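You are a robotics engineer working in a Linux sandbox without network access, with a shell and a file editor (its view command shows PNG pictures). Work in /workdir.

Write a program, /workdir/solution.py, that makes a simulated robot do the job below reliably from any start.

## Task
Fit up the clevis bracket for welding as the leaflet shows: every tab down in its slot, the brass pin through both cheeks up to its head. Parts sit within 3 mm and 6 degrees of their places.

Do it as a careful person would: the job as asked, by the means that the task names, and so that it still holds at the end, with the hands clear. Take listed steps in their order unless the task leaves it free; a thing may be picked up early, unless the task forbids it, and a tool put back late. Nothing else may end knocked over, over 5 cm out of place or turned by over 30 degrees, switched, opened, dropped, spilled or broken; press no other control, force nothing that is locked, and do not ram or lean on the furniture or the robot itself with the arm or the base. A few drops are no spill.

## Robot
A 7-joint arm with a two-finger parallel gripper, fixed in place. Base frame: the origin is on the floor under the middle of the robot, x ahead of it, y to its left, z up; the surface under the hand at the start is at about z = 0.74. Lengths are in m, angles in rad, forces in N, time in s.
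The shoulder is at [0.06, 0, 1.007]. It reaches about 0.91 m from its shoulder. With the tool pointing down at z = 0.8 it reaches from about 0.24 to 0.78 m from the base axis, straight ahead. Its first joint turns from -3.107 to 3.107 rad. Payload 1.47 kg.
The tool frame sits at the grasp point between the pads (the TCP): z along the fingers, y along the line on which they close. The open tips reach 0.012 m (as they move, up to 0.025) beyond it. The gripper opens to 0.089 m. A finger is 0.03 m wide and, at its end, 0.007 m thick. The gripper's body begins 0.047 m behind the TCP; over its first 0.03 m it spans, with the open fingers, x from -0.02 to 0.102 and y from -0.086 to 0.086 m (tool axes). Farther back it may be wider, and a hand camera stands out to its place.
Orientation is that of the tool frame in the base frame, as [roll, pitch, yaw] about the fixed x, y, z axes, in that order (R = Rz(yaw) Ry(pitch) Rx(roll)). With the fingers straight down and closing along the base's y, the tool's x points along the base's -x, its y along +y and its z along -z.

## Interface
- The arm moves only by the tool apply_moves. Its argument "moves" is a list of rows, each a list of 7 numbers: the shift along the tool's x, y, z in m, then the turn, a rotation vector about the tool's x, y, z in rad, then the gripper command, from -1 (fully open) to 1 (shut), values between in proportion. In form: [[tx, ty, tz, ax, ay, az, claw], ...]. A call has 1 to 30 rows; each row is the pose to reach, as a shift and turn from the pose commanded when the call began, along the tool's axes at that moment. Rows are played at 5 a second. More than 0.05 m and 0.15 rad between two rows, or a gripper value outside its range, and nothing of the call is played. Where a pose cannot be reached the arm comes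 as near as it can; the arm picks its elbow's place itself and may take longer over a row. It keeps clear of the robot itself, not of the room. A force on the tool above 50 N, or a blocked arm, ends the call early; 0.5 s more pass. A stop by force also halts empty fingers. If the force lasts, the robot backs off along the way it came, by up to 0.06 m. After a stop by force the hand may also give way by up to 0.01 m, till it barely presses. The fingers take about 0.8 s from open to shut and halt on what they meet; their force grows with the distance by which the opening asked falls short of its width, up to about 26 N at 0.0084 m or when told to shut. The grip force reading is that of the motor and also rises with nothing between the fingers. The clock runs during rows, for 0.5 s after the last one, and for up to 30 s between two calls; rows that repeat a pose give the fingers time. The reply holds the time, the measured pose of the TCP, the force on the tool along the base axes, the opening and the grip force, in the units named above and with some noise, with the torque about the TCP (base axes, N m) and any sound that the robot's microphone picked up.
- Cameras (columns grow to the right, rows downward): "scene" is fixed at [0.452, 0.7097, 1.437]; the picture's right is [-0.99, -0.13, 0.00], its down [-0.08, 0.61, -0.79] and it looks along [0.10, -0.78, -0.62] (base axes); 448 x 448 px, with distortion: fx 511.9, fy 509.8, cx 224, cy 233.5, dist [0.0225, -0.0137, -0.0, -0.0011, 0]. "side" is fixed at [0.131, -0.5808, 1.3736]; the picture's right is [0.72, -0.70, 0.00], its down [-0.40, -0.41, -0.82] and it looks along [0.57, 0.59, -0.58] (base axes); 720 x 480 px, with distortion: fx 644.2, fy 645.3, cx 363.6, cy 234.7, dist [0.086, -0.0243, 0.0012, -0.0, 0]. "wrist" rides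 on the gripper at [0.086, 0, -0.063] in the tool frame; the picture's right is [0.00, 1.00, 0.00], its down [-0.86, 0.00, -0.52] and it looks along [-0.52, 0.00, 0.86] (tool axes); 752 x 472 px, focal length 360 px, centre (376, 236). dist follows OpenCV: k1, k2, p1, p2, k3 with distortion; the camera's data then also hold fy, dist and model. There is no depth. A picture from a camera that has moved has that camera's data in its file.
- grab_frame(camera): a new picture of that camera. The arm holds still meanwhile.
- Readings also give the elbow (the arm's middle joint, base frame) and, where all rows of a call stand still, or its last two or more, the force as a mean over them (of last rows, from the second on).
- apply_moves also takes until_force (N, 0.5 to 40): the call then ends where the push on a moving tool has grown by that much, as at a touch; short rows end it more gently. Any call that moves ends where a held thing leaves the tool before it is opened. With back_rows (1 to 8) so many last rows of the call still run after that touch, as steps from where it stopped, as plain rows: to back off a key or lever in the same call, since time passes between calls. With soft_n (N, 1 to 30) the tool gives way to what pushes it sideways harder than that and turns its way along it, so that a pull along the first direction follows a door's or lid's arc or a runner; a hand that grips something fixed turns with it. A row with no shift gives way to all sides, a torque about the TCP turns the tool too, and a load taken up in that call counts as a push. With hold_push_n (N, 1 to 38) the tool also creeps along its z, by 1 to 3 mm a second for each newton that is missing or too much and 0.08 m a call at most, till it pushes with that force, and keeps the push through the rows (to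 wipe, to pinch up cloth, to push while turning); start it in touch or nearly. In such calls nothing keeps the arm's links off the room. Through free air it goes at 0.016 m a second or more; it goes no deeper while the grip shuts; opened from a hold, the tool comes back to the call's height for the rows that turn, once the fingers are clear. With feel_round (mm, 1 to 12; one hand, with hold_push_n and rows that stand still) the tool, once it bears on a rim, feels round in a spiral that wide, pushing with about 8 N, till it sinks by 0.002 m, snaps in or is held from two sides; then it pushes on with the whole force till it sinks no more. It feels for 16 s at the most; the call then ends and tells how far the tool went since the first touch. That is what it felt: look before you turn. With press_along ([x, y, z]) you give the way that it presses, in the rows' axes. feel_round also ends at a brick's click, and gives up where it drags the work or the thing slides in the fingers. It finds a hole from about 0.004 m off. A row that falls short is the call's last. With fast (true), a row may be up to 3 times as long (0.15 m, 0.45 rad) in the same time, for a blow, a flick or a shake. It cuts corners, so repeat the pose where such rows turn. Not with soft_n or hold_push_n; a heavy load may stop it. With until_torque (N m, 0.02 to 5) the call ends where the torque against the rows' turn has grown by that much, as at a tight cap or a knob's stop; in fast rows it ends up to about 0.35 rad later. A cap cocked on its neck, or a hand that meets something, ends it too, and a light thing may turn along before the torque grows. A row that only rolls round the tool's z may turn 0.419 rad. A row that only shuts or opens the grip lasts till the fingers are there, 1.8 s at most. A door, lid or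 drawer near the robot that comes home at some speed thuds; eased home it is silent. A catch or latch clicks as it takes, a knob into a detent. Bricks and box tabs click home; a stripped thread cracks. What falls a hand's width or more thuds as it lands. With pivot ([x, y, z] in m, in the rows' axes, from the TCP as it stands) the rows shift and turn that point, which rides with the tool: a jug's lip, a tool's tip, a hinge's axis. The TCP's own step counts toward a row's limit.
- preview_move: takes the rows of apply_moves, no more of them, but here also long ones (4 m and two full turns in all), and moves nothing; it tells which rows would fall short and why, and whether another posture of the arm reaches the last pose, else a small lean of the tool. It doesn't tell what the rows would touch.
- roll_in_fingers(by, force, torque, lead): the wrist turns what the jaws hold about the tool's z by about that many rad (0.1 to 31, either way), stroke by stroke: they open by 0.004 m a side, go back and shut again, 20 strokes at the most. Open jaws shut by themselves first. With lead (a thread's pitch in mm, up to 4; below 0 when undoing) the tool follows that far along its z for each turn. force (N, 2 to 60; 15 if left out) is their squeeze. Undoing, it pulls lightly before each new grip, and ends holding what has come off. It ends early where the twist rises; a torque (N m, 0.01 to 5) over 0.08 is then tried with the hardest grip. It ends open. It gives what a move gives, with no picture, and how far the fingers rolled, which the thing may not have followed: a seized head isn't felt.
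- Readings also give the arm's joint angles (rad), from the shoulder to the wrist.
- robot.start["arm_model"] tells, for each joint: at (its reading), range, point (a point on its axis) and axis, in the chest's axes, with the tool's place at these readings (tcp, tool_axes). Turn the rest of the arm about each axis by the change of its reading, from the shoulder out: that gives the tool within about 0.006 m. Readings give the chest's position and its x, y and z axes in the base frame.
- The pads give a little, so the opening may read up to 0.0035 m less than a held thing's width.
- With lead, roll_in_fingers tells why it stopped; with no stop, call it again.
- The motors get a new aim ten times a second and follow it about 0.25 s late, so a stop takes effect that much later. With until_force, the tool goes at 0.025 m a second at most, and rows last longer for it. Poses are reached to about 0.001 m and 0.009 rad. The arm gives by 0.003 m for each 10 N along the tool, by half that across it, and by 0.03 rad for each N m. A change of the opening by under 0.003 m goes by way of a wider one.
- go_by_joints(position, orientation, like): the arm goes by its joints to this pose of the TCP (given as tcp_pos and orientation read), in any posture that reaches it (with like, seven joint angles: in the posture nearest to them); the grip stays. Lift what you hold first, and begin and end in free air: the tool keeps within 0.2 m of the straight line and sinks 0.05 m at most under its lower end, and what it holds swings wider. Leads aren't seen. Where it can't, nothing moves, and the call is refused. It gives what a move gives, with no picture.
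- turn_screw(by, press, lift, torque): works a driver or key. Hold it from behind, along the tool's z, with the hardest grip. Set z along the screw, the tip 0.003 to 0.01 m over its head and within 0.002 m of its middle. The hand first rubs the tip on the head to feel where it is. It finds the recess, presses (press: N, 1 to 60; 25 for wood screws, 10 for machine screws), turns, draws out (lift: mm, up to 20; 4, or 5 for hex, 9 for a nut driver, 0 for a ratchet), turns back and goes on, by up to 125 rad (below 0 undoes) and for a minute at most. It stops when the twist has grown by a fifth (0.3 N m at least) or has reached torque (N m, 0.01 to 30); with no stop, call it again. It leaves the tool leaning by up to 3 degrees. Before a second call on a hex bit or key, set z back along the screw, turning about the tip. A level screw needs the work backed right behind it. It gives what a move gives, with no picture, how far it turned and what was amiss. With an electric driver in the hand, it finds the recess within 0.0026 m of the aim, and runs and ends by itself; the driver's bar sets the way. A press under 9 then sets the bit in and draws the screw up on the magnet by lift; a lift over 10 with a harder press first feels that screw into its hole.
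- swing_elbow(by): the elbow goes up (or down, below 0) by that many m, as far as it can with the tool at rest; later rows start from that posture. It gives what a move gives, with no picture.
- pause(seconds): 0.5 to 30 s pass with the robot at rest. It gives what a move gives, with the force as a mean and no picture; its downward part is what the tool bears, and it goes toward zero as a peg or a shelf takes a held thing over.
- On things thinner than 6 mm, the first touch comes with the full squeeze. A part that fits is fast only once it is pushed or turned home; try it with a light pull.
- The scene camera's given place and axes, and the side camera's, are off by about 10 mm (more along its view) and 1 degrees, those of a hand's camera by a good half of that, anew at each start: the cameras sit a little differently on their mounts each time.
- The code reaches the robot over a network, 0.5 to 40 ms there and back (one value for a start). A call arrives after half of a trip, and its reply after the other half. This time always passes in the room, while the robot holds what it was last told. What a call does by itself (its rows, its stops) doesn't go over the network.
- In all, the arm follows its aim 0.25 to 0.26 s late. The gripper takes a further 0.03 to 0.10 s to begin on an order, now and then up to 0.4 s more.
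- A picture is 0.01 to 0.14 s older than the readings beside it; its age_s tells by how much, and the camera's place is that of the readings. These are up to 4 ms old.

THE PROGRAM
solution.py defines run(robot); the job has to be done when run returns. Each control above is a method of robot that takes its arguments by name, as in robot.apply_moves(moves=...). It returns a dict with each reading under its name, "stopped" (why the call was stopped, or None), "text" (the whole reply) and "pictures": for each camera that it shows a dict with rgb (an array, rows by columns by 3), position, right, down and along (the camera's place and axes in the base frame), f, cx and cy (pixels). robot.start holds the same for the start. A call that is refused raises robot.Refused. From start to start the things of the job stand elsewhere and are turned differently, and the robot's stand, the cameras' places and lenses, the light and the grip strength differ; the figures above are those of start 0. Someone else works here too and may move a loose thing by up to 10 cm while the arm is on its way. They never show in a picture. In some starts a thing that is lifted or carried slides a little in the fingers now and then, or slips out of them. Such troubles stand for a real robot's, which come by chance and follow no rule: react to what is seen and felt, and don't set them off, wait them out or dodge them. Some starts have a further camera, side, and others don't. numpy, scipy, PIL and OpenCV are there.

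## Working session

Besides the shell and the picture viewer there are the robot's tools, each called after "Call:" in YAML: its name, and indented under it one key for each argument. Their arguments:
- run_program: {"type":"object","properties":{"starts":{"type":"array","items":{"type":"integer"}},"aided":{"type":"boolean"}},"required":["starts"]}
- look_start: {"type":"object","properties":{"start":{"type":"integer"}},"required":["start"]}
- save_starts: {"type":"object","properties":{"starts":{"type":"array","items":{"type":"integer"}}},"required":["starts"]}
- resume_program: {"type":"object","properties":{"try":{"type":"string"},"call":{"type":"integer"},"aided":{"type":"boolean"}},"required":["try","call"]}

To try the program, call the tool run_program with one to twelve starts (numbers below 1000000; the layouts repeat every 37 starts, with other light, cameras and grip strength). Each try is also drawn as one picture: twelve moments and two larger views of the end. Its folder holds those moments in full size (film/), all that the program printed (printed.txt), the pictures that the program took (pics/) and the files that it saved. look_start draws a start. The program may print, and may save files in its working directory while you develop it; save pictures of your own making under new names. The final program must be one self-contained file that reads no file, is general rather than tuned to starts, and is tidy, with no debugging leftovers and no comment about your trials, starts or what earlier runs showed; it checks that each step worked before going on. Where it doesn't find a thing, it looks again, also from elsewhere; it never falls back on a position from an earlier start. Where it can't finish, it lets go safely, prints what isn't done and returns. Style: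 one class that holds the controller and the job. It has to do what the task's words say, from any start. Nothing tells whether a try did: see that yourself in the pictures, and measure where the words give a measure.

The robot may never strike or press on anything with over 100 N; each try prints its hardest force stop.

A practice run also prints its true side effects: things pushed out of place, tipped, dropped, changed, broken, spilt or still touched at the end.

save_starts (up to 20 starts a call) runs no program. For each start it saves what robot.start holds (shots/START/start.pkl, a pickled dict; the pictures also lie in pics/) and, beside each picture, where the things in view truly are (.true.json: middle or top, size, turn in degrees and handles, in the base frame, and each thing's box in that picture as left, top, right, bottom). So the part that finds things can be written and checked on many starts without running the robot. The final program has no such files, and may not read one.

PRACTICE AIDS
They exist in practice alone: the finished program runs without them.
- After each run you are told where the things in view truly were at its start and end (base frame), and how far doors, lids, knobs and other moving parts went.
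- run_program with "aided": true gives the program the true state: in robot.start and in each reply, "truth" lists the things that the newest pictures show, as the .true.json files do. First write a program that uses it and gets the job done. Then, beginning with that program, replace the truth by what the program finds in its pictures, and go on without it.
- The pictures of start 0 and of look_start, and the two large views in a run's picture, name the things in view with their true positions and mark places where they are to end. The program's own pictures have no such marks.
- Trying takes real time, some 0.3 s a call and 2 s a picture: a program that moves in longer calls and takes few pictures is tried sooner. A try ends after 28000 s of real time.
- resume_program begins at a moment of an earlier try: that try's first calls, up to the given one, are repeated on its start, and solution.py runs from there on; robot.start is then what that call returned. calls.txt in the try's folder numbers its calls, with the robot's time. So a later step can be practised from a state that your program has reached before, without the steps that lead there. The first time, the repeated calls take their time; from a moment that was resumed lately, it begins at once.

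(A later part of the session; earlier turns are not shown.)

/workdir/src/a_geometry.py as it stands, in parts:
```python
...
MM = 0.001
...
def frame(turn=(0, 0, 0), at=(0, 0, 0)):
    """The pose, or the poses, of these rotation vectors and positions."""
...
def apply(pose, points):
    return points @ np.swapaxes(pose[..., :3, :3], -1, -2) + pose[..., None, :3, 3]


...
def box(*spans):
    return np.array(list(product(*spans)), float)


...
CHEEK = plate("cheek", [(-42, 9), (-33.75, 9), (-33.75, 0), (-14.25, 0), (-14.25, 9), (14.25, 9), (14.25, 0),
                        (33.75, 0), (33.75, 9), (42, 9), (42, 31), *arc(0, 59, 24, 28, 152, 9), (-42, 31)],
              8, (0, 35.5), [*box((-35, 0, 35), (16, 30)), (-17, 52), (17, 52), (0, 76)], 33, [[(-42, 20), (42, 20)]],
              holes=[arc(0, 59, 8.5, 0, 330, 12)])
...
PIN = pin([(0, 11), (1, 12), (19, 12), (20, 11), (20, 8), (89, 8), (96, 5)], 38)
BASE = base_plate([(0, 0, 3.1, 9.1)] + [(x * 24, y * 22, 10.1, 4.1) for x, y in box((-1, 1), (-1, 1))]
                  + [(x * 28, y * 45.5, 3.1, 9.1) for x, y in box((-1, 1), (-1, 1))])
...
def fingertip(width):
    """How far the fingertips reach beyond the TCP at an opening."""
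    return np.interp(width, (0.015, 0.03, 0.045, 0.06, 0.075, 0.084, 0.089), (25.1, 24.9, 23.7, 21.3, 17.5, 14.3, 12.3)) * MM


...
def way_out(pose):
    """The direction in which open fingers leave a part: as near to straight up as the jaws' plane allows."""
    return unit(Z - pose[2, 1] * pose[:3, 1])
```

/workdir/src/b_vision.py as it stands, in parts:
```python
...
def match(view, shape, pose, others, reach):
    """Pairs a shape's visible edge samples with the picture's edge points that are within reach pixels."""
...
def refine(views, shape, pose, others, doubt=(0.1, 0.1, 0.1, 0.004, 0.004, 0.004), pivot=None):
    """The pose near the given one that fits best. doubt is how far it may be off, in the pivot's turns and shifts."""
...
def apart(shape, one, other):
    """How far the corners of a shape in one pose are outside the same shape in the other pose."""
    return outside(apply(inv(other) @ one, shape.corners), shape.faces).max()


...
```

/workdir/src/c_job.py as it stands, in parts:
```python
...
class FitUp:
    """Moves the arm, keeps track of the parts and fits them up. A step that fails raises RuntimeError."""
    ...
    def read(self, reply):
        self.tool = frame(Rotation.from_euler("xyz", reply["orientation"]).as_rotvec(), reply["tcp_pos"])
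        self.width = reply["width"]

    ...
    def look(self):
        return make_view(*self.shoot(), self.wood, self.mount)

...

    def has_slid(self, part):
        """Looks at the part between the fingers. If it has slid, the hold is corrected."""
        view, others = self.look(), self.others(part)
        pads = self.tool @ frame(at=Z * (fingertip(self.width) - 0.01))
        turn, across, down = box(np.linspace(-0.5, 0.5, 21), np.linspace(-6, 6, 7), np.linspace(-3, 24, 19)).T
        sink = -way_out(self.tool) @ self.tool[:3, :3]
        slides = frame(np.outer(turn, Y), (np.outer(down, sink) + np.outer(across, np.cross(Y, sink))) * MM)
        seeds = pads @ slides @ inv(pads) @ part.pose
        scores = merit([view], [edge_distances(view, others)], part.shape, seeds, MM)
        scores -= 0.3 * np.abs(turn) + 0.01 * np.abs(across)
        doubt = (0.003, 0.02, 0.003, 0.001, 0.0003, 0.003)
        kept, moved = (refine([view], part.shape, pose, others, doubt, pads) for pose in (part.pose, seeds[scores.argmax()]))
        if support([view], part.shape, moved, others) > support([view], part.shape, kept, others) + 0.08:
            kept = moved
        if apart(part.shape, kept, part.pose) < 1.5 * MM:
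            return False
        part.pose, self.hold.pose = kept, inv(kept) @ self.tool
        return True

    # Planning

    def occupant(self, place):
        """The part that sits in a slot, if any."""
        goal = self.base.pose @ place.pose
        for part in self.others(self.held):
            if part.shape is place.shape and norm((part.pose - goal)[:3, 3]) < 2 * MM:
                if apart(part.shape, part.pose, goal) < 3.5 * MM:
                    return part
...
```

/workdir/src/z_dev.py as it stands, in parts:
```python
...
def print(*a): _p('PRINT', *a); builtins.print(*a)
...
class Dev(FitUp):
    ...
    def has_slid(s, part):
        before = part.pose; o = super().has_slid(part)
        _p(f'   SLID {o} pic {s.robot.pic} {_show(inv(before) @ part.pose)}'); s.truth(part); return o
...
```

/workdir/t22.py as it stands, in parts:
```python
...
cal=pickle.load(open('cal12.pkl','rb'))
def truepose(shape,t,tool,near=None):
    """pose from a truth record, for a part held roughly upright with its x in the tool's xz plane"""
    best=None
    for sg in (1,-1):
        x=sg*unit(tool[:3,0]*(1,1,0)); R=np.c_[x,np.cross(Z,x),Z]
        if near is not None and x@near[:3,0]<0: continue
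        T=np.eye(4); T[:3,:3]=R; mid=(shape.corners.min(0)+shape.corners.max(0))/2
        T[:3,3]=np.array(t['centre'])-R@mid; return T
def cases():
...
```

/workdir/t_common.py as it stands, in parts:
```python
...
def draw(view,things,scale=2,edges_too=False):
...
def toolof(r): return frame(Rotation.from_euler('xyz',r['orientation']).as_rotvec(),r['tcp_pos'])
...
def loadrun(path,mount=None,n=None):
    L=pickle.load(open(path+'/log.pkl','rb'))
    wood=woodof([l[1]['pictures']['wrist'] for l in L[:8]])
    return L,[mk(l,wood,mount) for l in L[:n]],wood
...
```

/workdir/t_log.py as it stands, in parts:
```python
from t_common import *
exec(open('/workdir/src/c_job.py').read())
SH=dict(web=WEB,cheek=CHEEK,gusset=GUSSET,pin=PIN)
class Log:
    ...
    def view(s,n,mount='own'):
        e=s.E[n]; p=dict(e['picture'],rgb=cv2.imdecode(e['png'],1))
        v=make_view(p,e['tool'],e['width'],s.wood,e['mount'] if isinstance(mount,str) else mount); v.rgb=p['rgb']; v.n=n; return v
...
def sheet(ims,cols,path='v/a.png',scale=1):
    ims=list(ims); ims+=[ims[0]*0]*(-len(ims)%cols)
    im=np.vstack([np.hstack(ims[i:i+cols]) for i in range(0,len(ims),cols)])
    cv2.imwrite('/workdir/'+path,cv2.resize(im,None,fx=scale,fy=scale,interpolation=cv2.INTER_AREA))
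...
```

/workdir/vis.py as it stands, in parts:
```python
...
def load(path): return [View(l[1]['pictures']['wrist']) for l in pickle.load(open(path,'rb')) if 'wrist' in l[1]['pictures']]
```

View /workdir/v/a.png

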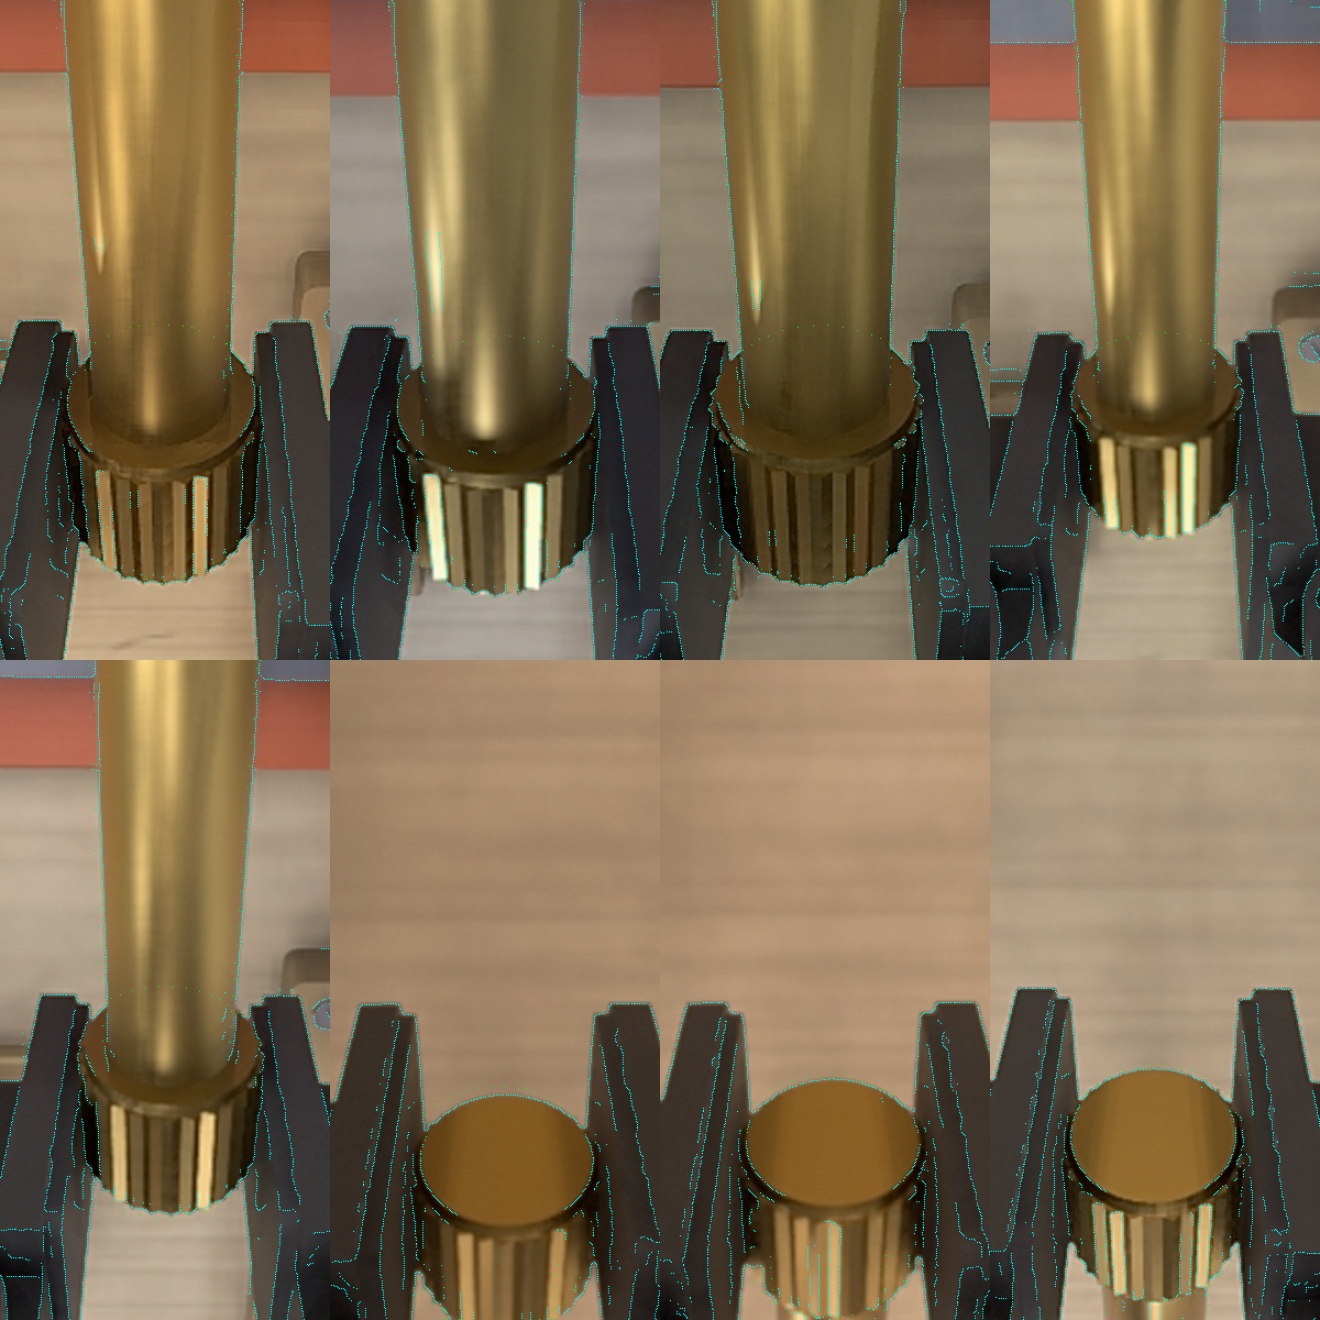

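```bash
cd /workdir && cat > t23.py <<'EOF'
from t22 import *
rng=np.random.default_rng(1)
def job(v,sh,prior,b):
    J=FitUp(Record(start=dict(orientation=[0,0,0],tcp_pos=[0,0,0],width=0)))
    J.tool,J.width=v.tool,v.width; J.base=Record(shape=BASE,pose=b); p=Record(shape=sh,pose=prior,lost=False); J.parts=[p]; J.held=p; J.hold=Record(pose=inv(prior)@v.tool); J.look=lambda:v
    return J,p
for name,v,sh,T,b in cases():
    out=[]
    for down,turn in ((0,0),(0,0),(3,0),(5,.03),(8,0),(8,.12),(12,.05),(0,.06)):
        pads=v.tool@frame(at=Z*.012); sg=np.sign(T[:3,0]@v.tool[:3,0])
        prior=frame(at=Z*down*MM+rng.normal(0,.0004,3))@pads@frame(Y*turn*sg)@inv(pads)@T
        J,p=job(v,sh,prior,b); s=J.has_slid(p)
        e=(apply(p.pose,sh.foot[None])-apply(T,sh.foot[None]))[0]*1000; h=(p.pose-T)[2,3]*1000-(p.pose-T)[2,0]*28
        out.append(f'{int(s)} {e[1]:4.1f} {e[2]:5.1f} {h:4.1f}')
    print(f'{name:22}',' |'.join(out))
EOF
python3 t23.py
```

```text
009_start1 45 tilt 90  0  0.3   0.1  0.1 |0  0.4   0.2  0.2 |1  0.6  -1.2 -0.2 |1  0.5  -1.0 -0.5 |1  0.6  -1.1 -0.4 |1  0.9  -1.2 -0.2 |1  0.9  -1.2 -0.2 |1  0.5  -0.7 -0.5
009_start1 46 tilt 88  0 -0.8  -0.1 -0.1 |1  0.3  -2.3  0.3 |1 -0.0  -2.1  0.0 |1  0.7  -2.6  0.6 |1 -0.3  -2.6  0.1 |1 -1.1  -2.3 -0.4 |1  0.8  -2.8  0.6 |1  0.6  -2.6  0.5
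009_start3 45 tilt 89  1  0.5  -1.7 -0.4 |0  0.3  -0.2 -0.2 |1 -0.2  -1.5 -0.9 |1 -0.6  -0.9 -1.3 |1  0.1  -1.7 -0.6 |1  0.8  -1.3 -0.7 |1  1.0  -1.6 -0.4 |1  0.6  -1.6 -0.5
009_start3 46 tilt 90  1  0.3  -1.7 -0.3 |0 -0.1  -0.6 -0.6 |1 -0.2  -1.7 -0.0 |1 -1.0  -0.7 -1.2 |1  0.3  -1.6 -0.4 |1 -0.5   2.4 -1.3 |1 -0.6   0.4 -1.4 |1  1.0  -2.5  0.2
010_start7 45 tilt 89  0  0.0  -0.6 -0.6 |1 -0.6  -1.6 -0.2 |1 -0.2  -1.5  0.1 |1 -4.5  -0.3 -2.8 |1 -0.4  -1.4 -0.1 |1  1.1  -3.0  1.1 |1  1.3  -3.7  1.2 |1 -4.0  -1.0 -2.5
010_start7 46 tilt 89  0 -0.6  -1.0 -1.0 |0  1.0  -0.4 -0.4 |1  1.0  -3.6  0.7 |1  0.5  -1.9  0.3 |1  1.1  -3.4  0.8 |1 -0.7  10.7  0.2 |1  1.4  -3.3  1.0 |1 -0.2  -0.7 -0.2
010_start39 45 tilt 89 1  0.2  -1.7 -0.8 |0  0.1  -0.5 -0.5 |1  0.2  -1.7 -0.7 |1  0.2  -0.7 -0.8 |1  0.2  -1.7 -0.9 |1  1.7  -2.4  0.2 |1  0.8  -1.8 -0.6 |1  0.2   0.3 -1.1
010_start39 46 tilt 89 1  0.2  -2.0 -1.0 |1  0.2  -2.0 -1.0 |1  0.2  -2.0 -1.0 |1  1.4  -3.4  0.0 |1  0.1  -2.1 -0.0 |1 -0.4  16.8  6.7 |1  1.1  -2.0 -0.5 |1  0.2  -0.4 -1.3
010_start50 45 tilt 90 0 -1.1   0.0  0.0 |0  0.4   0.1  0.1 |1 -0.2  -1.4 -0.5 |1 -0.9  -0.8 -1.1 |1 -0.1  -1.4 -0.5 |1 -0.5   4.1 -0.7 |1  1.6  -2.4  0.8 |1 -1.0   0.0 -1.3
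010_start50 46 tilt 89 1 -0.3  -1.8 -0.8 |1 -0.3  -1.8 -0.8 |1 -0.3  -1.8 -0.8 |1 -1.2  -1.3 -1.5 |0 -0.3   8.1  8.1 |1  0.5  -1.5 -0.3 |1  0.7  -2.0 -0.2 |1 -1.5  -0.7 -1.7
015_start0 87          0 -0.1   0.1  0.1 |0  0.7  -0.2 -0.2 |0  0.2   2.9  2.9 |0 -0.2   7.8  5.3 |1 -5.3 -39.8 -2.4 |1 -0.2 -40.9 -16.6 |1 -2.7 -41.4 -4.6 |0 -0.8   5.3  0.1
015_start0 95          0 -0.5   0.0  0.0 |0  0.4  -0.4 -0.4 |1  0.3   0.3  0.4 |0 -0.3   7.5  4.9 |1 -0.9 -21.6 -0.6 |1 -0.5  10.5  0.1 |0  0.1  16.3 12.0 |0 -0.0   5.3  0.2
015_start17 77         0 -0.1  -0.4 -0.4 |0  0.1   0.3  0.3 |1  0.3   0.1  0.5 |1 -2.5 -34.7 -3.2 |1 -3.3 -37.6 -3.5 |1 -1.6 -38.5 -5.0 |1  0.5 -33.9 -5.0 |0 -0.3   6.2  1.0
```

```bash
cd /workdir && cat > t24.py <<'EOF'
from t22 import *
import re
rng=np.random.default_rng(1)
def job(v,sh,prior,b):
    J=FitUp(Record(start=dict(orientation=[0,0,0],tcp_pos=[0,0,0],width=0)))
    J.tool,J.width=v.tool,v.width; J.base=Record(shape=BASE,pose=b); p=Record(shape=sh,pose=prior,lost=False); J.parts=[p]; J.held=p; J.hold=Record(pose=inv(prior)@v.tool); J.look=lambda:v
    return J,p
def plates(runs=('015_start0','015_start17')):
    for run in runs:
        L=Log(run)
        for n in map(int,re.findall(r'SLID \w+ pic (\d+)',open(f'runs/{run}/dbg.txt').read())):
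            J=L.job(n)
            if J.held.shape is not PIN and not (run=='015_start17' and n==69): yield f'{run} {n} {J.held.shape.name}',L.view(n),J.held.shape,J.held.pose,J.base.pose
def real():
    for run,s in (('009_start1',1),('010_start39',39),('009_start3',3)):
        L=pickle.load(open(f'runs/{run}/log.pkl','rb')); wood=loadrun(f'runs/012_start{s}',None,1)[2]; m,b=cal[s]
        B=np.array([round(b[0,3]/.025)*.025,round(b[1,3]/.025)*.025,.758]); bias=b[:3,3]-B
        for k in range(7):
            i0,i=2+6*k,4+6*k; name=L[i][0]; sh=SH[name.split()[0]]
            def tp(i):
                tool=toolof(L[i][2]); T=[t for t in L[i][1]['truth'] if t['name']==name]
                if not T: return None,None
                t=min(T,key=lambda t:norm(t['centre']-tool[:3,3])); near=frame(Z*np.radians(t['yaw']))
                return frame(at=bias)@truepose(sh,t,tool,near),t
            (T0,t0),(T,t)=tp(i0),tp(i)
            if T0 is None or T is None: continue
            v=mk(L[i],wood,m); prior=v.tool@inv(toolof(L[i0][2]))@T0
            yield f'{run} {i} {sh.name} tilt {t["tilt"]}',v,sh,T,b,prior
def err(p,T):
    sh=p.shape; e=(apply(p.pose,sh.foot[None])-apply(T,sh.foot[None]))[0]@T[:3,:3]*1000
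    return e[0],e[2],np.degrees(Rotation.from_matrix((inv(T)@p.pose)[:3,:3]).as_rotvec()[1])
if __name__=='__main__':
    print('x z pitch errors of the foot')
    for name,v,sh,T,b in list(plates())+[c for c in cases() if 'tilt' in c[0]]:
        out=[]
        for down,turn in ((0,0),(3,0),(5,.03),(8,0),(8,.12),(12,-.05),(0,.06)):
            pads=v.tool@frame(at=Z*.012); sg=np.sign(T[:3,0]@v.tool[:3,0])
            prior=frame(at=Z*down*MM+rng.normal(0,.0003,3))@pads@frame(Y*turn*sg)@inv(pads)@T
            J,p=job(v,sh,prior,b); s=J.has_slid(p); out.append('%d %4.1f %5.1f %3.0f'%(s,*err(p,T)))
        print(f'{name:22}',' |'.join(out))
    for name,v,sh,T,b,prior in real():
        J,p=job(v,sh,prior,b); e0=err(p,T); s=J.has_slid(p); print(f'{name:30}','before %4.1f %5.1f %3.0f'%e0,s,'after %4.1f %5.1f %3.0f'%err(p,T))
EOF
time python3 t24.py
```

```text
x z pitch errors of the foot
015_start0 20 web      0 -0.2   0.1  -0 |1  0.3  -0.1  -0 |1  1.2  -0.2  -1 |1  0.4  -0.2   1 |1  4.3  -1.3  -7 |1 -1.5   0.7   2 |0  2.1   0.1  -3
015_start0 28 cheek    0 -0.1   0.3   0 |1 -0.3  -0.0  -0 |1  0.1  -0.8  -2 |1 -1.9  -2.3   3 |1  7.7  -8.5  -7 |1 -3.1  10.6   3 |1  1.9  -0.1  -3
015_start0 36 cheek    0  0.0  -0.0  -0 |0 -0.0   2.8  -0 |1  2.5   3.0  -2 |1  2.7  -3.2  -3 |0  7.1   8.6  -7 |0 -3.1  12.0   3 |1  2.4  -2.0  -3
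015_start0 44 gusset   0  0.1  -0.1   0 |1  0.4  -0.3   0 |1  1.4   0.2  -2 |1  0.3  -0.3   0 |1  4.1   1.6  -7 |1 -2.1  -1.4   3 |0  1.5  -0.5  -3
015_start0 52 gusset   0  0.2  -0.2  -0 |1  0.4  -1.0   0 |1  1.5  -0.4  -2 |1  0.5  -1.1   0 |1  4.4   1.1  -7 |1 -1.8  -7.1   3 |0  2.2   0.3  -3
015_start0 60 gusset   0  0.3  -0.5  -0 |1 -0.2  -0.3   0 |1  0.7  -0.6  -1 |1 -0.2  -0.3   0 |1  2.8  -0.9  -3 |1 -0.3  -1.9   2 |0  1.3  -0.4  -3
015_start0 68 gusset   0 -0.2  -0.3  -0 |1 -0.2   0.0   0 |1  0.7   0.4  -2 |1 -0.2  -0.0   0 |1  4.2   2.4  -7 |1 -1.3  -0.2   3 |0  2.2  -0.3  -3
015_start17 20 web     0  0.1  -0.3  -0 |1  0.1  -0.3  -0 |1  0.8  -0.0  -1 |1  0.2  -0.2  -0 |1  4.7   2.0  -7 |1 -1.9  -1.0   3 |0  2.6   0.1  -3
015_start17 28 cheek   0  0.2  -0.0   0 |1  0.6   0.2  -0 |0  2.4   4.8  -2 |1  1.3   6.8  -0 |0  7.4   8.1  -7 |1 -4.3  -9.3   3 |0  4.0  -0.4  -3
015_start17 36 cheek   0  0.1   0.4   0 |1  0.1  -0.8   0 |1  1.1   1.4  -1 |1  0.1  -0.8   0 |1  7.9 -13.1  -7 |1 -3.3   9.9   3 |1  0.1  -0.8   0
015_start17 44 gusset  0 -0.2  -0.1   0 |1 -0.5  -0.4   0 |1  0.7   0.1  -2 |1 -0.5  -0.5   0 |1  3.9   1.9  -7 |1 -1.9  -1.0   3 |0  1.9   0.0  -3
015_start17 52 gusset  0 -0.1  -0.6   0 |1 -0.4  -0.3   0 |1  0.7   0.2  -2 |1  0.3  -6.2   0 |1  4.5   2.2  -7 |1 -1.5  -6.8   3 |0  1.9  -0.1  -3
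015_start17 60 gusset  0  0.2   0.2  -0 |0  0.3   3.0  -0 |1  1.0   1.3  -2 |1  0.3   1.0  -0 |1  4.1   3.0  -7 |1 -2.6  -0.2   3 |1  1.5   1.9  -4
015_start17 68 gusset  0  0.2  -0.2  -0 |1 -0.7   0.2  -0 |1  0.8   1.9  -2 |1 -0.9   0.0   0 |1  3.6   2.4  -7 |1 -2.4  -0.3   3 |0  2.1  -0.0  -3
009_start1 45 tilt 90  0  0.1  -0.2  -0 |1  0.8  -1.3   1 |1  0.5  -1.0   0 |1  0.7  -1.2   1 |1  0.7   4.0  -3 |1  0.3  -1.1   1 |1  0.3  -0.7   0
009_start1 46 tilt 88  1 -1.0  -2.1   1 |0  0.4   3.0  -0 |1  0.6  -1.5  -1 |1 -0.2  -2.6   2 |1 -0.8  -2.4   1 |1 -0.2  -2.6   2 |0  0.2   5.4  -3
009_start3 45 tilt 89  0  0.5  -0.7   0 |1 -0.1  -1.9   1 |1  0.7  -2.0   1 |1  0.2  -1.6   1 |1 -0.5  -1.1  -0 |1  1.0  -2.6   2 |1  0.1  -1.4   0
009_start3 46 tilt 90  0  0.2  -0.1   0 |1  0.0  -1.9   1 |1  0.7  -2.0   1 |1 -0.2  -1.6   1 |1  0.7  -2.2   1 |1  0.4  -2.8   2 |1  0.9  -2.3   2
010_start7 45 tilt 89  0  0.2   0.0  -0 |1 -0.4  -1.5   1 |1  0.2  -2.2   2 |1 -0.3  -1.5   1 |1  1.4  -3.0   3 |1  0.4  -3.4   3 |1  0.5  -3.0   2
010_start7 46 tilt 89  0 -0.4  -0.2   0 |1  0.3  -1.0   1 |1  0.8  -1.9   2 |1 -0.4  -1.2   1 |1  0.2   0.3  -0 |1  0.8  -3.5   3 |1  0.9  -3.1   2
010_start39 45 tilt 89 1  0.2  -1.7   1 |1  0.2  -1.7   1 |1  0.2  -1.2   0 |1  0.2  -1.6   1 |1  0.1   1.5  -2 |1  0.2  -2.3   1 |1  0.3  -0.2  -1
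010_start39 46 tilt 89 1  0.2  -2.0   1 |1  0.1  -2.0   1 |1  0.2  -1.4   0 |1  0.1  -2.0   1 |1  1.2  -2.6   2 |1  1.1  -2.9   4 |1  0.2  -0.3  -1
010_start50 45 tilt 90 0  0.2  -0.1  -0 |1  0.1  -1.5   1 |1  0.2  -0.2  -0 |1 -0.1  -1.4   1 |1  1.6  -2.1   2 |1  1.0  -2.3   2 |1  1.2  -2.1   2
010_start50 46 tilt 89 1  0.7  -1.9   1 |1  0.4  -1.9   1 |1 -1.1  -1.3  -0 |1 -0.3  -1.8   1 |1 -2.1  -0.0  -1 |1  0.8  -2.9   2 |1 -1.6  -0.5  -1
009_start1 4 web tilt 0        before -0.2   0.3   0 False after -0.2   0.3   0
009_start1 10 cheek tilt 0     before  0.1  -0.2   0 False after  0.1  -0.2   0
009_start1 16 cheek tilt 0     before  0.1   7.7   0 True after -0.2   0.0   0
009_start1 22 gusset tilt 0    before -1.7   0.2   0 False after -1.7   0.2   0
009_start1 28 gusset tilt 1    before -0.8  -0.2  -1 False after -0.8  -0.2  -1
009_start1 34 gusset tilt 1    before -0.6   0.1  -1 False after -0.6   0.1  -1
009_start1 40 gusset tilt 1    before -0.5  -0.1  -0 False after -0.5  -0.1  -0
010_start39 4 web tilt 0       before -0.1   0.2   0 False after -0.1   0.2   0
010_start39 10 cheek tilt 0    before -1.6 123.6   0 False after -1.6 123.6   0
010_start39 16 cheek tilt 0    before -0.5   0.2   0 False after -0.5   0.2   0
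010_start39 22 gusset tilt 0   before  0.1   0.3  -0 False after  0.1   0.3  -0
010_start39 28 gusset tilt 0   before  0.6   0.3   0 False after  0.6   0.3   0
010_start39 34 gusset tilt 1   before -0.5  15.0  -1 True after -0.1   0.3  -1
010_start39 40 gusset tilt 1   before -1.1   0.5  -1 False after -1.1   0.5  -1
009_start3 4 web tilt 0        before -0.6   0.4   0 False after -0.6   0.4   0
009_start3 10 cheek tilt 1     before  0.3   0.8   0 False after  0.3   0.8   0
009_start3 16 cheek tilt 1     before -0.3   0.1  -0 False after -0.3   0.1  -0
009_start3 22 gusset tilt 0    before -0.2   0.4  -0 False after -0.2   0.4  -0
009_start3 28 gusset tilt 0    before  0.3   0.4   0 False after  0.3   0.4   0
009_start3 34 gusset tilt 0    before -0.1   0.5  -0 False after -0.1   0.5  -0
009_start3 40 gusset tilt 0    before  0.7   0.1  -0 False after  0.7   0.1  -0
real	0m32.288s
user	0m40.271s
sys	0m1.211s
```

```bash
cd /workdir && cat > t25.py <<'EOF'
from t24 import *
ims=[]
for name,v,sh,T,b in plates():
    if sh is CHEEK or ' 52' in name or ' 20' in name:
        im=draw(v,[Record(shape=sh,pose=T)],3,True); ims.append(im[3*160:,3*346:3*406])
sheet(ims,8,scale=1)
EOF
python3 t25.py
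```

```text
(no output)
```

View /workdir/v/a.png

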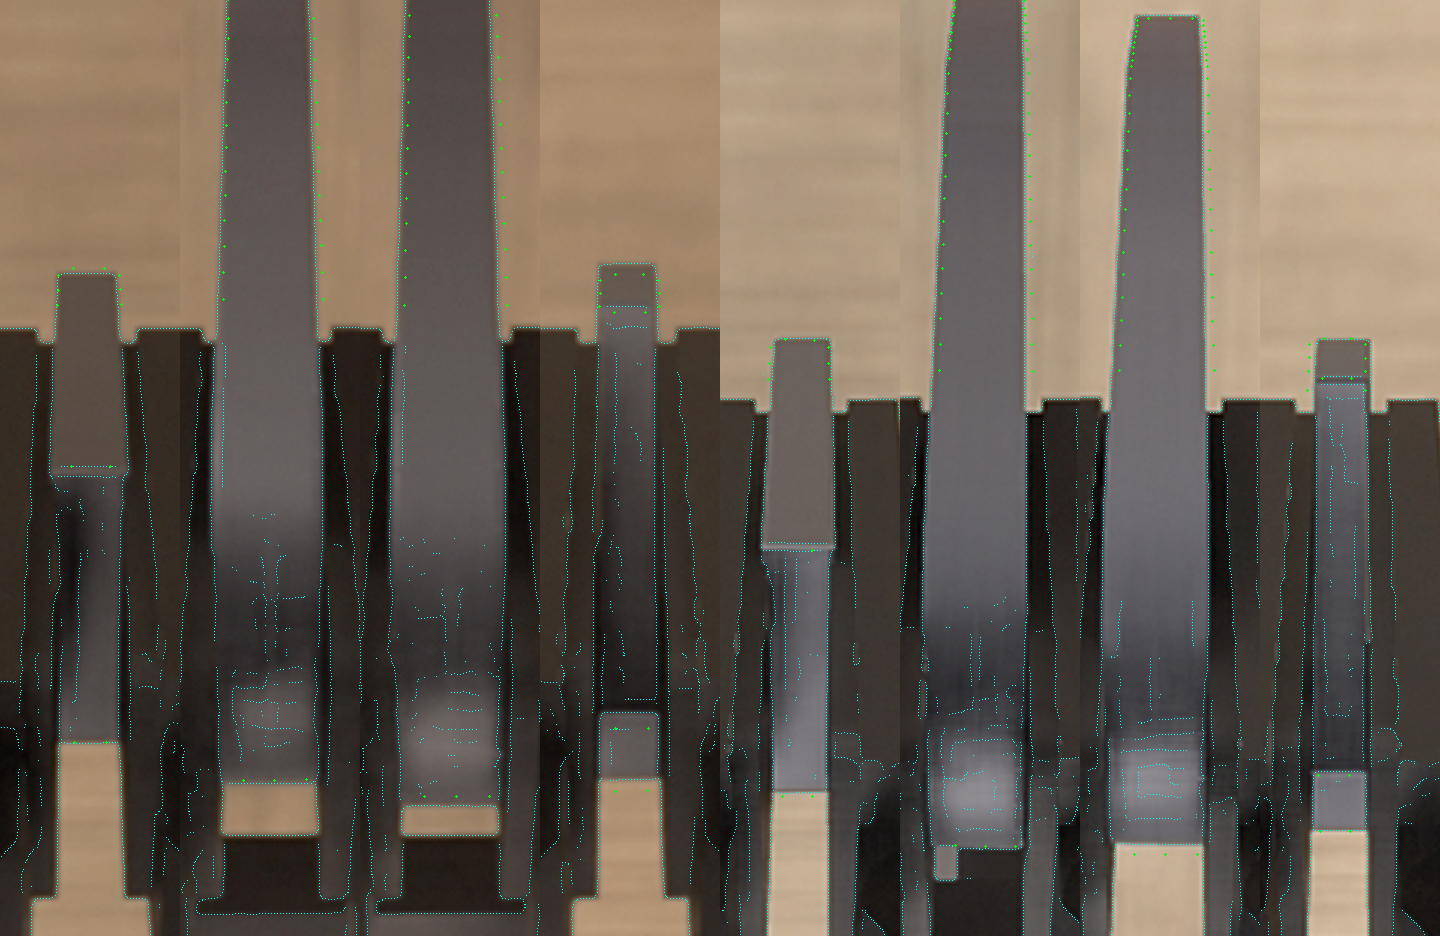

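```bash
cd /workdir && python3 - <<'EOF'
s=open('src/c_job.py').read()
a=s.index('    def has_slid(self, part):'); b=s.index('    # Planning')
s=s[:a]+'''    def has_slid(self, part):
        """Looks at the part between the fingers. If it has slid, the hold is corrected."""
        view, shape, others = self.look(), part.shape, self.others(part)
        pads, up = self.tool @ frame(at=Z * (fingertip(self.width) - 0.01)), way_out(self.tool)
        doubt = (0.003, 0.1 if shape is PIN else 0.005, 0.005, 0.001, 0.0005, 0.002)
        slides = box(np.linspace(-1.5, 21, 16), (0, -1.5, 1.5)) * MM @ [-up, np.cross(up, self.tool[:3, 1])]
        poses = [refine([view], shape, frame(at=slide) @ part.pose, others, doubt, pads) for slide in slides]
        pairs = [match(view, shape, pose, others, 1.5) for pose in poses]
        moves = [apart(shape, pose, part.pose) for pose in poses]
        best = np.argmin([p.shown - 1.2 * p.found + 0.2 * move for p, move in zip(pairs, moves)])
        if moves[best] < 1.5 * MM:
            return False
        part.pose, self.hold.pose = poses[best], inv(poses[best]) @ self.tool
        return True

'''+s[b:]
open('src/c_job.py','w').write(s)
EOF
time python3 t24.py
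```

```text
x z pitch errors of the foot
015_start0 20 web      1  1.1  -0.7  -0 |1  1.1  -0.7  -0 |1  1.7  -0.7  -2 |1  0.7  -0.2  -0 |1  4.2  -1.2  -7 |1 -1.0   0.5   3 |0  2.1   0.1  -3
015_start0 28 cheek    0 -0.1   0.3   0 |1 -0.4   0.1  -0 |0  1.8   5.1  -2 |1 -0.4   0.1  -0 |1  6.0   0.3  -7 |1 -2.4  -4.2   3 |1  0.7  -1.2  -3
015_start0 36 cheek    0  0.0  -0.0  -0 |0 -0.0   2.8  -0 |1  1.3   1.1  -2 |1  0.2   3.1   0 |1  4.9  -6.1  -7 |1 -0.8   2.2   3 |1  2.8  -3.0  -3
015_start0 44 gusset   0  0.1  -0.1   0 |1  0.5  -0.3   0 |1  1.4   0.2  -2 |1  0.6  -0.2   0 |1  4.3   1.7  -7 |1 -0.5  -0.2   3 |0  1.5  -0.5  -3
015_start0 52 gusset   0  0.2  -0.2  -0 |1  0.4  -1.0   0 |1  1.9  -0.1  -2 |1  0.4  -0.9  -0 |1  5.1   1.6  -7 |1 -0.1  -0.7   3 |0  2.2   0.3  -3
015_start0 60 gusset   0  0.3  -0.5  -0 |1 -0.2  -0.0   0 |1 -0.5   1.7  -2 |1 -0.3   0.2   0 |1  3.0  -0.9  -7 |1  0.2  -2.9   3 |0  1.3  -0.4  -3
015_start0 68 gusset   0 -0.2  -0.3  -0 |1 -1.4  -1.1   0 |1  0.7   0.4  -2 |1 -1.4  -1.1   0 |1  4.1   2.3  -7 |1 -1.0   0.1   3 |0  2.2  -0.3  -3
015_start17 20 web     0  0.1  -0.3  -0 |1 -0.4  -0.7   0 |1  1.9   0.7  -2 |1  0.1  -0.2  -0 |1  4.8   2.0  -7 |1 -1.8  -0.9   3 |0  2.6   0.1  -3
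015_start17 28 cheek   0  0.2  -0.0   0 |1  0.6  -0.1   0 |1  0.9   0.7  -2 |1  0.5   0.1  -0 |1  4.8  -5.0  -7 |1 -1.0  -0.6   3 |1  2.1  -0.7  -3
015_start17 36 cheek   0  0.1   0.4   0 |1  0.1  -0.9  -0 |1  0.4  -1.9  -2 |1  0.1  -0.9   0 |1  6.0  -1.3  -7 |1 -1.2  -2.0   3 |1  1.8   1.2  -3
015_start17 44 gusset  0 -0.2  -0.1   0 |1 -0.3  -0.4   0 |1  0.7   0.1  -2 |1 -0.3  -0.4   0 |1  4.1   2.0  -7 |1 -1.5  -0.6   3 |0  1.9   0.0  -3
015_start17 52 gusset  0 -0.1  -0.6   0 |1 -0.3  -0.6   0 |1  0.5  -0.6  -2 |1  0.7   0.3   0 |1  2.6  -0.3  -7 |1 -1.0  -0.2   3 |0  1.9  -0.1  -3
015_start17 60 gusset  1 -1.4   0.0   0 |1 -1.4   0.0   0 |1 -0.5   0.5  -2 |1 -1.3   0.1   0 |1  3.1   2.4  -7 |1 -2.7  -0.2   3 |1  0.5   0.9  -3
015_start17 68 gusset  1 -1.4  -0.3   0 |1 -0.7   0.2  -0 |1  0.3   0.6  -2 |1 -0.9   0.1   0 |1  3.4   2.3  -7 |1 -2.4  -0.4   3 |1  0.5   0.6  -3
009_start1 45 tilt 90  0  0.1  -0.2  -0 |1  0.9  -1.3   1 |1  0.8  -1.3   1 |1  0.8  -1.3   1 |1  1.0  -1.4   1 |1  1.0  -1.4   1 |1  1.0  -1.4   1
009_start1 46 tilt 88  1  0.7  -2.3   2 |1  0.8  -2.3   1 |1  0.1  -1.7   1 |1  0.8  -2.7   2 |1 -0.1  -0.3  -1 |1  0.8  -2.8   2 |1  0.2  -0.4  -2
009_start3 45 tilt 89  1  1.9  -2.0   1 |1  1.1  -1.7   1 |1  1.2  -1.7   1 |1  1.5  -1.9   1 |1  1.7  -1.9   1 |1  1.5  -1.9   1 |1  0.2  -1.5   0
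009_start3 46 tilt 90  1  1.5  -2.1   2 |1  1.5  -2.1   2 |1  1.3  -2.0   1 |1  1.0  -2.0   1 |1  0.7  -1.6   1 |1  1.5  -2.1   2 |1  1.4  -2.1   2
010_start7 45 tilt 89  1  0.0  -2.2   2 |1  0.2  -2.3   2 |1 -0.1  -2.2   2 |1  0.1  -2.2   2 |1  0.5  -2.3   2 |1  0.2  -2.4   2 |1  0.2  -2.3   2
010_start7 46 tilt 89  0 -0.4  -0.2   0 |1  0.4  -1.2   1 |1  1.6  -1.8   2 |1  1.2  -1.8   2 |1  1.1  -1.5   1 |1  1.4  -2.1   2 |1  0.4  -1.1   1
010_start39 45 tilt 89 1  0.2  -1.8   0 |1  0.2  -1.7   0 |1  0.2  -1.8   1 |1  0.2  -1.6   0 |1  0.2  -1.7   1 |1  0.2  -1.8   0 |1  0.2  -1.7   1
010_start39 46 tilt 89 1  1.2  -2.3   1 |1  1.2  -2.6   2 |1  1.2  -2.4   1 |1  1.2  -2.6   2 |1  1.2  -2.4   1 |1  1.3  -2.7   2 |1  1.2  -2.4   1
010_start50 45 tilt 90 1  1.6  -2.2   2 |1  1.6  -2.3   2 |1  1.7  -2.3   2 |1  1.7  -2.3   2 |1  1.7  -2.0   2 |1  1.6  -2.3   2 |1  1.7  -2.1   2
010_start50 46 tilt 89 1  1.5  -2.8   2 |1  1.5  -2.9   2 |1  1.2  -2.6   2 |1  1.2  -2.7   2 |1  1.2  -2.6   2 |1  1.2  -2.7   2 |1  1.1  -2.6   2
009_start1 4 web tilt 0        before -0.2   0.3   0 False after -0.2   0.3   0
009_start1 10 cheek tilt 0     before  0.1  -0.2   0 False after  0.1  -0.2   0
009_start1 16 cheek tilt 0     before  0.1   7.7   0 True after -0.3  -0.1   0
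009_start1 22 gusset tilt 0    before -1.7   0.2   0 True after  0.0  -0.2   0
009_start1 28 gusset tilt 1    before -0.8  -0.2  -1 False after -0.8  -0.2  -1
009_start1 34 gusset tilt 1    before -0.6   0.1  -1 False after -0.6   0.1  -1
009_start1 40 gusset tilt 1    before -0.5  -0.1  -0 False after -0.5  -0.1  -0
010_start39 4 web tilt 0       before -0.1   0.2   0 True after -1.7  -2.8   0
010_start39 10 cheek tilt 0    before -1.6 123.6   0 True after -3.1 125.1   0
010_start39 16 cheek tilt 0    before -0.5   0.2   0 False after -0.5   0.2   0
010_start39 22 gusset tilt 0   before  0.1   0.3  -0 False after  0.1   0.3  -0
010_start39 28 gusset tilt 0   before  0.6   0.3   0 False after  0.6   0.3   0
010_start39 34 gusset tilt 1   before -0.5  15.0  -1 True after  1.2  -2.8  -1
010_start39 40 gusset tilt 1   before -1.1   0.5  -1 False after -1.1   0.5  -1
009_start3 4 web tilt 0        before -0.6   0.4   0 False after -0.6   0.4   0
009_start3 10 cheek tilt 1     before  0.3   0.8   0 False after  0.3   0.8   0
009_start3 16 cheek tilt 1     before -0.3   0.1  -0 False after -0.3   0.1  -0
009_start3 22 gusset tilt 0    before -0.2   0.4  -0 False after -0.2   0.4  -0
009_start3 28 gusset tilt 0    before  0.3   0.4   0 False after  0.3   0.4   0
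009_start3 34 gusset tilt 0    before -0.1   0.5  -0 False after -0.1   0.5  -0
009_start3 40 gusset tilt 0    before  0.7   0.1  -0 True after  2.1  -3.0  -0
real	1m26.080s
user	1m25.290s
sys	0m0.763s
```

```bash
cd /workdir && cat > t26.py <<'EOF'
from t24 import *
import os
rng=np.random.default_rng(1)
C=[]
for name,v,sh,T,b in plates():
    for down in (0,0,3,5,8,12): C.append((name+f' d{down}',v,sh,T,b,frame(at=Z*down*MM+rng.normal(0,.0003,3))@T))
C+=[c for c in real() if abs(c[5]-c[3])[2,3]<.05]
out=[]
for name,v,shape,T,b,prior in C:
    J,part=job(v,shape,prior,b); others=J.others(part)
    pads, up = v.tool @ frame(at=Z * (fingertip(v.width) - 0.01)), way_out(v.tool); side=np.cross(up, v.tool[:3, 1])
    rec=[]
    for dx in (0.0005,0.001):
        doubt = (0.003, 0.005, 0.005, dx, 0.0005, 0.002)
        for d,a in box(np.linspace(-1.5, 21, 16), (0, -1.2, 1.2)):
            pose=refine([v], shape, frame(at=(-up*d+side*a)*MM) @ prior, others, doubt, pads); mv=(pose-prior)[:3,3]
            p=match(v,shape,pose,others,1.5); p2=match(v,shape,pose,others,2.5); part.pose=pose
            rec.append((dx,d,a,-mv@up*1000,mv@side*1000,p.shown*1000,p.found*1000,p2.found*1000,*err(part,T)[:2]))
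    part.pose=prior; out.append((name,err(part,T)[:2],np.array(rec)))
pickle.dump(out,open('v/slid.pkl','wb'))
EOF
time python3 t26.py; cat > t27.py <<'EOF'
import pickle,numpy as np,itertools
out=pickle.load(open('v/slid.pkl','rb'))
res=[]
for dx,fan,col,k,wa,wd,fix in itertools.product((.0005,.001),(0,1),(6,7),(1,1.1,1.3),(0,.5,1,2),(0,.1),(0,2,4)):
    E=[]
    for name,e0,R in out:
        r=R[(R[:,0]==dx)&((R[:,2]==0)|bool(fan))]
        c=r[:,5]-k*r[:,col]+wa*r[:,4]**2+wd*abs(r[:,3])+fix*(abs(r[:,3])>2)
        b=r[c.argmin()]; E.append(e0 if np.hypot(b[3],b[4])<1.5 else b[8:10])
    E=np.array(E); n=np.hypot(*E.T); res.append(((n>2).sum(),round(np.sqrt((n**2).mean()),2),round(n.max(),1),dx,fan,col,k,wa,wd,fix,[out[i][0][4:] for i in np.flatnonzero(n>2)][:5]))
for r in sorted(res)[:14]: print(r)
print([r for r in sorted(res) if r[4]==0][:4])
EOF
python3 t27.py
```

```text
(np.int64(4), np.float64(0.89), np.float64(3.3), 0.0005, 1, 7, 1.1, 0.5, 0, 0, ['start0 36 cheek d3', 'start0 36 cheek d5', 'start0 36 cheek d8', 'start0 36 cheek d12'])
(np.int64(4), np.float64(0.91), np.float64(3.3), 0.001, 1, 6, 1.3, 2, 0, 0, ['start0 36 cheek d3', 'start0 36 cheek d5', 'start0 36 cheek d8', 'start0 36 cheek d12'])
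(np.int64(4), np.float64(0.92), np.float64(3.2), 0.001, 1, 6, 1.3, 0.5, 0, 0, ['start0 36 cheek d3', 'start0 36 cheek d5', 'start0 36 cheek d8', 'start0 36 cheek d12'])
(np.int64(4), np.float64(0.92), np.float64(3.2), 0.001, 1, 6, 1.3, 0.5, 0.1, 0, ['start0 36 cheek d3', 'start0 36 cheek d5', 'start0 36 cheek d8', 'start0 36 cheek d12'])
(np.int64(4), np.float64(0.92), np.float64(3.2), 0.001, 1, 6, 1.3, 1, 0, 0, ['start0 36 cheek d3', 'start0 36 cheek d5', 'start0 36 cheek d8', 'start0 36 cheek d12'])
(np.int64(4), np.float64(0.92), np.float64(3.2), 0.001, 1, 6, 1.3, 1, 0.1, 0, ['start0 36 cheek d3', 'start0 36 cheek d5', 'start0 36 cheek d8', 'start0 36 cheek d12'])
(np.int64(4), np.float64(0.92), np.float64(3.3), 0.0005, 1, 7, 1.3, 1, 0.1, 0, ['start0 36 cheek d3', 'start0 36 cheek d5', 'start0 36 cheek d8', 'start0 36 cheek d12'])
(np.int64(4), np.float64(0.94), np.float64(3.2), 0.0005, 1, 7, 1.3, 1, 0, 0, ['start0 36 cheek d3', 'start0 36 cheek d5', 'start0 36 cheek d8', 'start0 36 cheek d12'])
(np.int64(4), np.float64(0.94), np.float64(3.2), 0.0005, 1, 7, 1.3, 1, 0, 2, ['start0 36 cheek d3', 'start0 36 cheek d5', 'start0 36 cheek d8', 'start0 36 cheek d12'])
(np.int64(4), np.float64(0.94), np.float64(3.2), 0.001, 1, 6, 1.3, 0, 0.1, 0, ['start0 36 cheek d3', 'start0 36 cheek d5', 'start0 36 cheek d8', 'start0 36 cheek d12'])
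(np.int64(4), np.float64(0.94), np.float64(3.3), 0.0005, 1, 6, 1.1, 2, 0, 0, ['start0 36 cheek d3', 'start0 36 cheek d5', 'start0 36 cheek d8', 'start0 36 cheek d12'])
(np.int64(5), np.float64(0.89), np.float64(3.2), 0.001, 0, 7, 1.3, 0.5, 0, 2, ['start0 36 cheek d3', 'start0 36 cheek d5', 'start0 36 cheek d8', 'start0 36 cheek d12', 'start17 60 gusset d5'])
(np.int64(5), np.float64(0.89), np.float64(3.2), 0.001, 0, 7, 1.3, 0.5, 0, 4, ['start0 36 cheek d3', 'start0 36 cheek d5', 'start0 36 cheek d8', 'start0 36 cheek d12', 'start17 60 gusset d5'])
(np.int64(5), np.float64(0.9), np.float64(3.2), 0.001, 0, 7, 1.1, 0, 0, 2, ['start0 36 cheek d3', 'start0 36 cheek d5', 'start0 36 cheek d8', 'start0 36 cheek d12', 'start17 60 gusset d5'])
[(np.int64(5), np.float64(0.89), np.float64(3.2), 0.001, 0, 7, 1.3, 0.5, 0, 2, ['start0 36 cheek d3', 'start0 36 cheek d5', 'start0 36 cheek d8', 'start0 36 cheek d12', 'start17 60 gusset d5']), (np.int64(5), np.float64(0.89), np.float64(3.2), 0.001, 0, 7, 1.3, 0.5, 0, 4, ['start0 36 cheek d3', 'start0 36 cheek d5', 'start0 36 cheek d8', 'start0 36 cheek d12', 'start17 60 gusset d5']), (np.int64(5), np.float64(0.9), np.float64(3.2), 0.001, 0, 7, 1.1, 0, 0, 2, ['start0 36 cheek d3', 'start0 36 cheek d5', 'start0 36 cheek d8', 'start0 36 cheek d12', 'start17 60 gusset d5']), (np.int64(5), np.float64(0.9), np.float64(3.2), 0.001, 0, 7, 1.1, 0, 0, 4, ['start0 36 cheek d3', 'start0 36 cheek d5', 'start0 36 cheek d8', 'start0 36 cheek d12', 'start17 60 gusset d5'])]
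real	1m47.131s
user	1m44.069s
sys	0m0.628s
```

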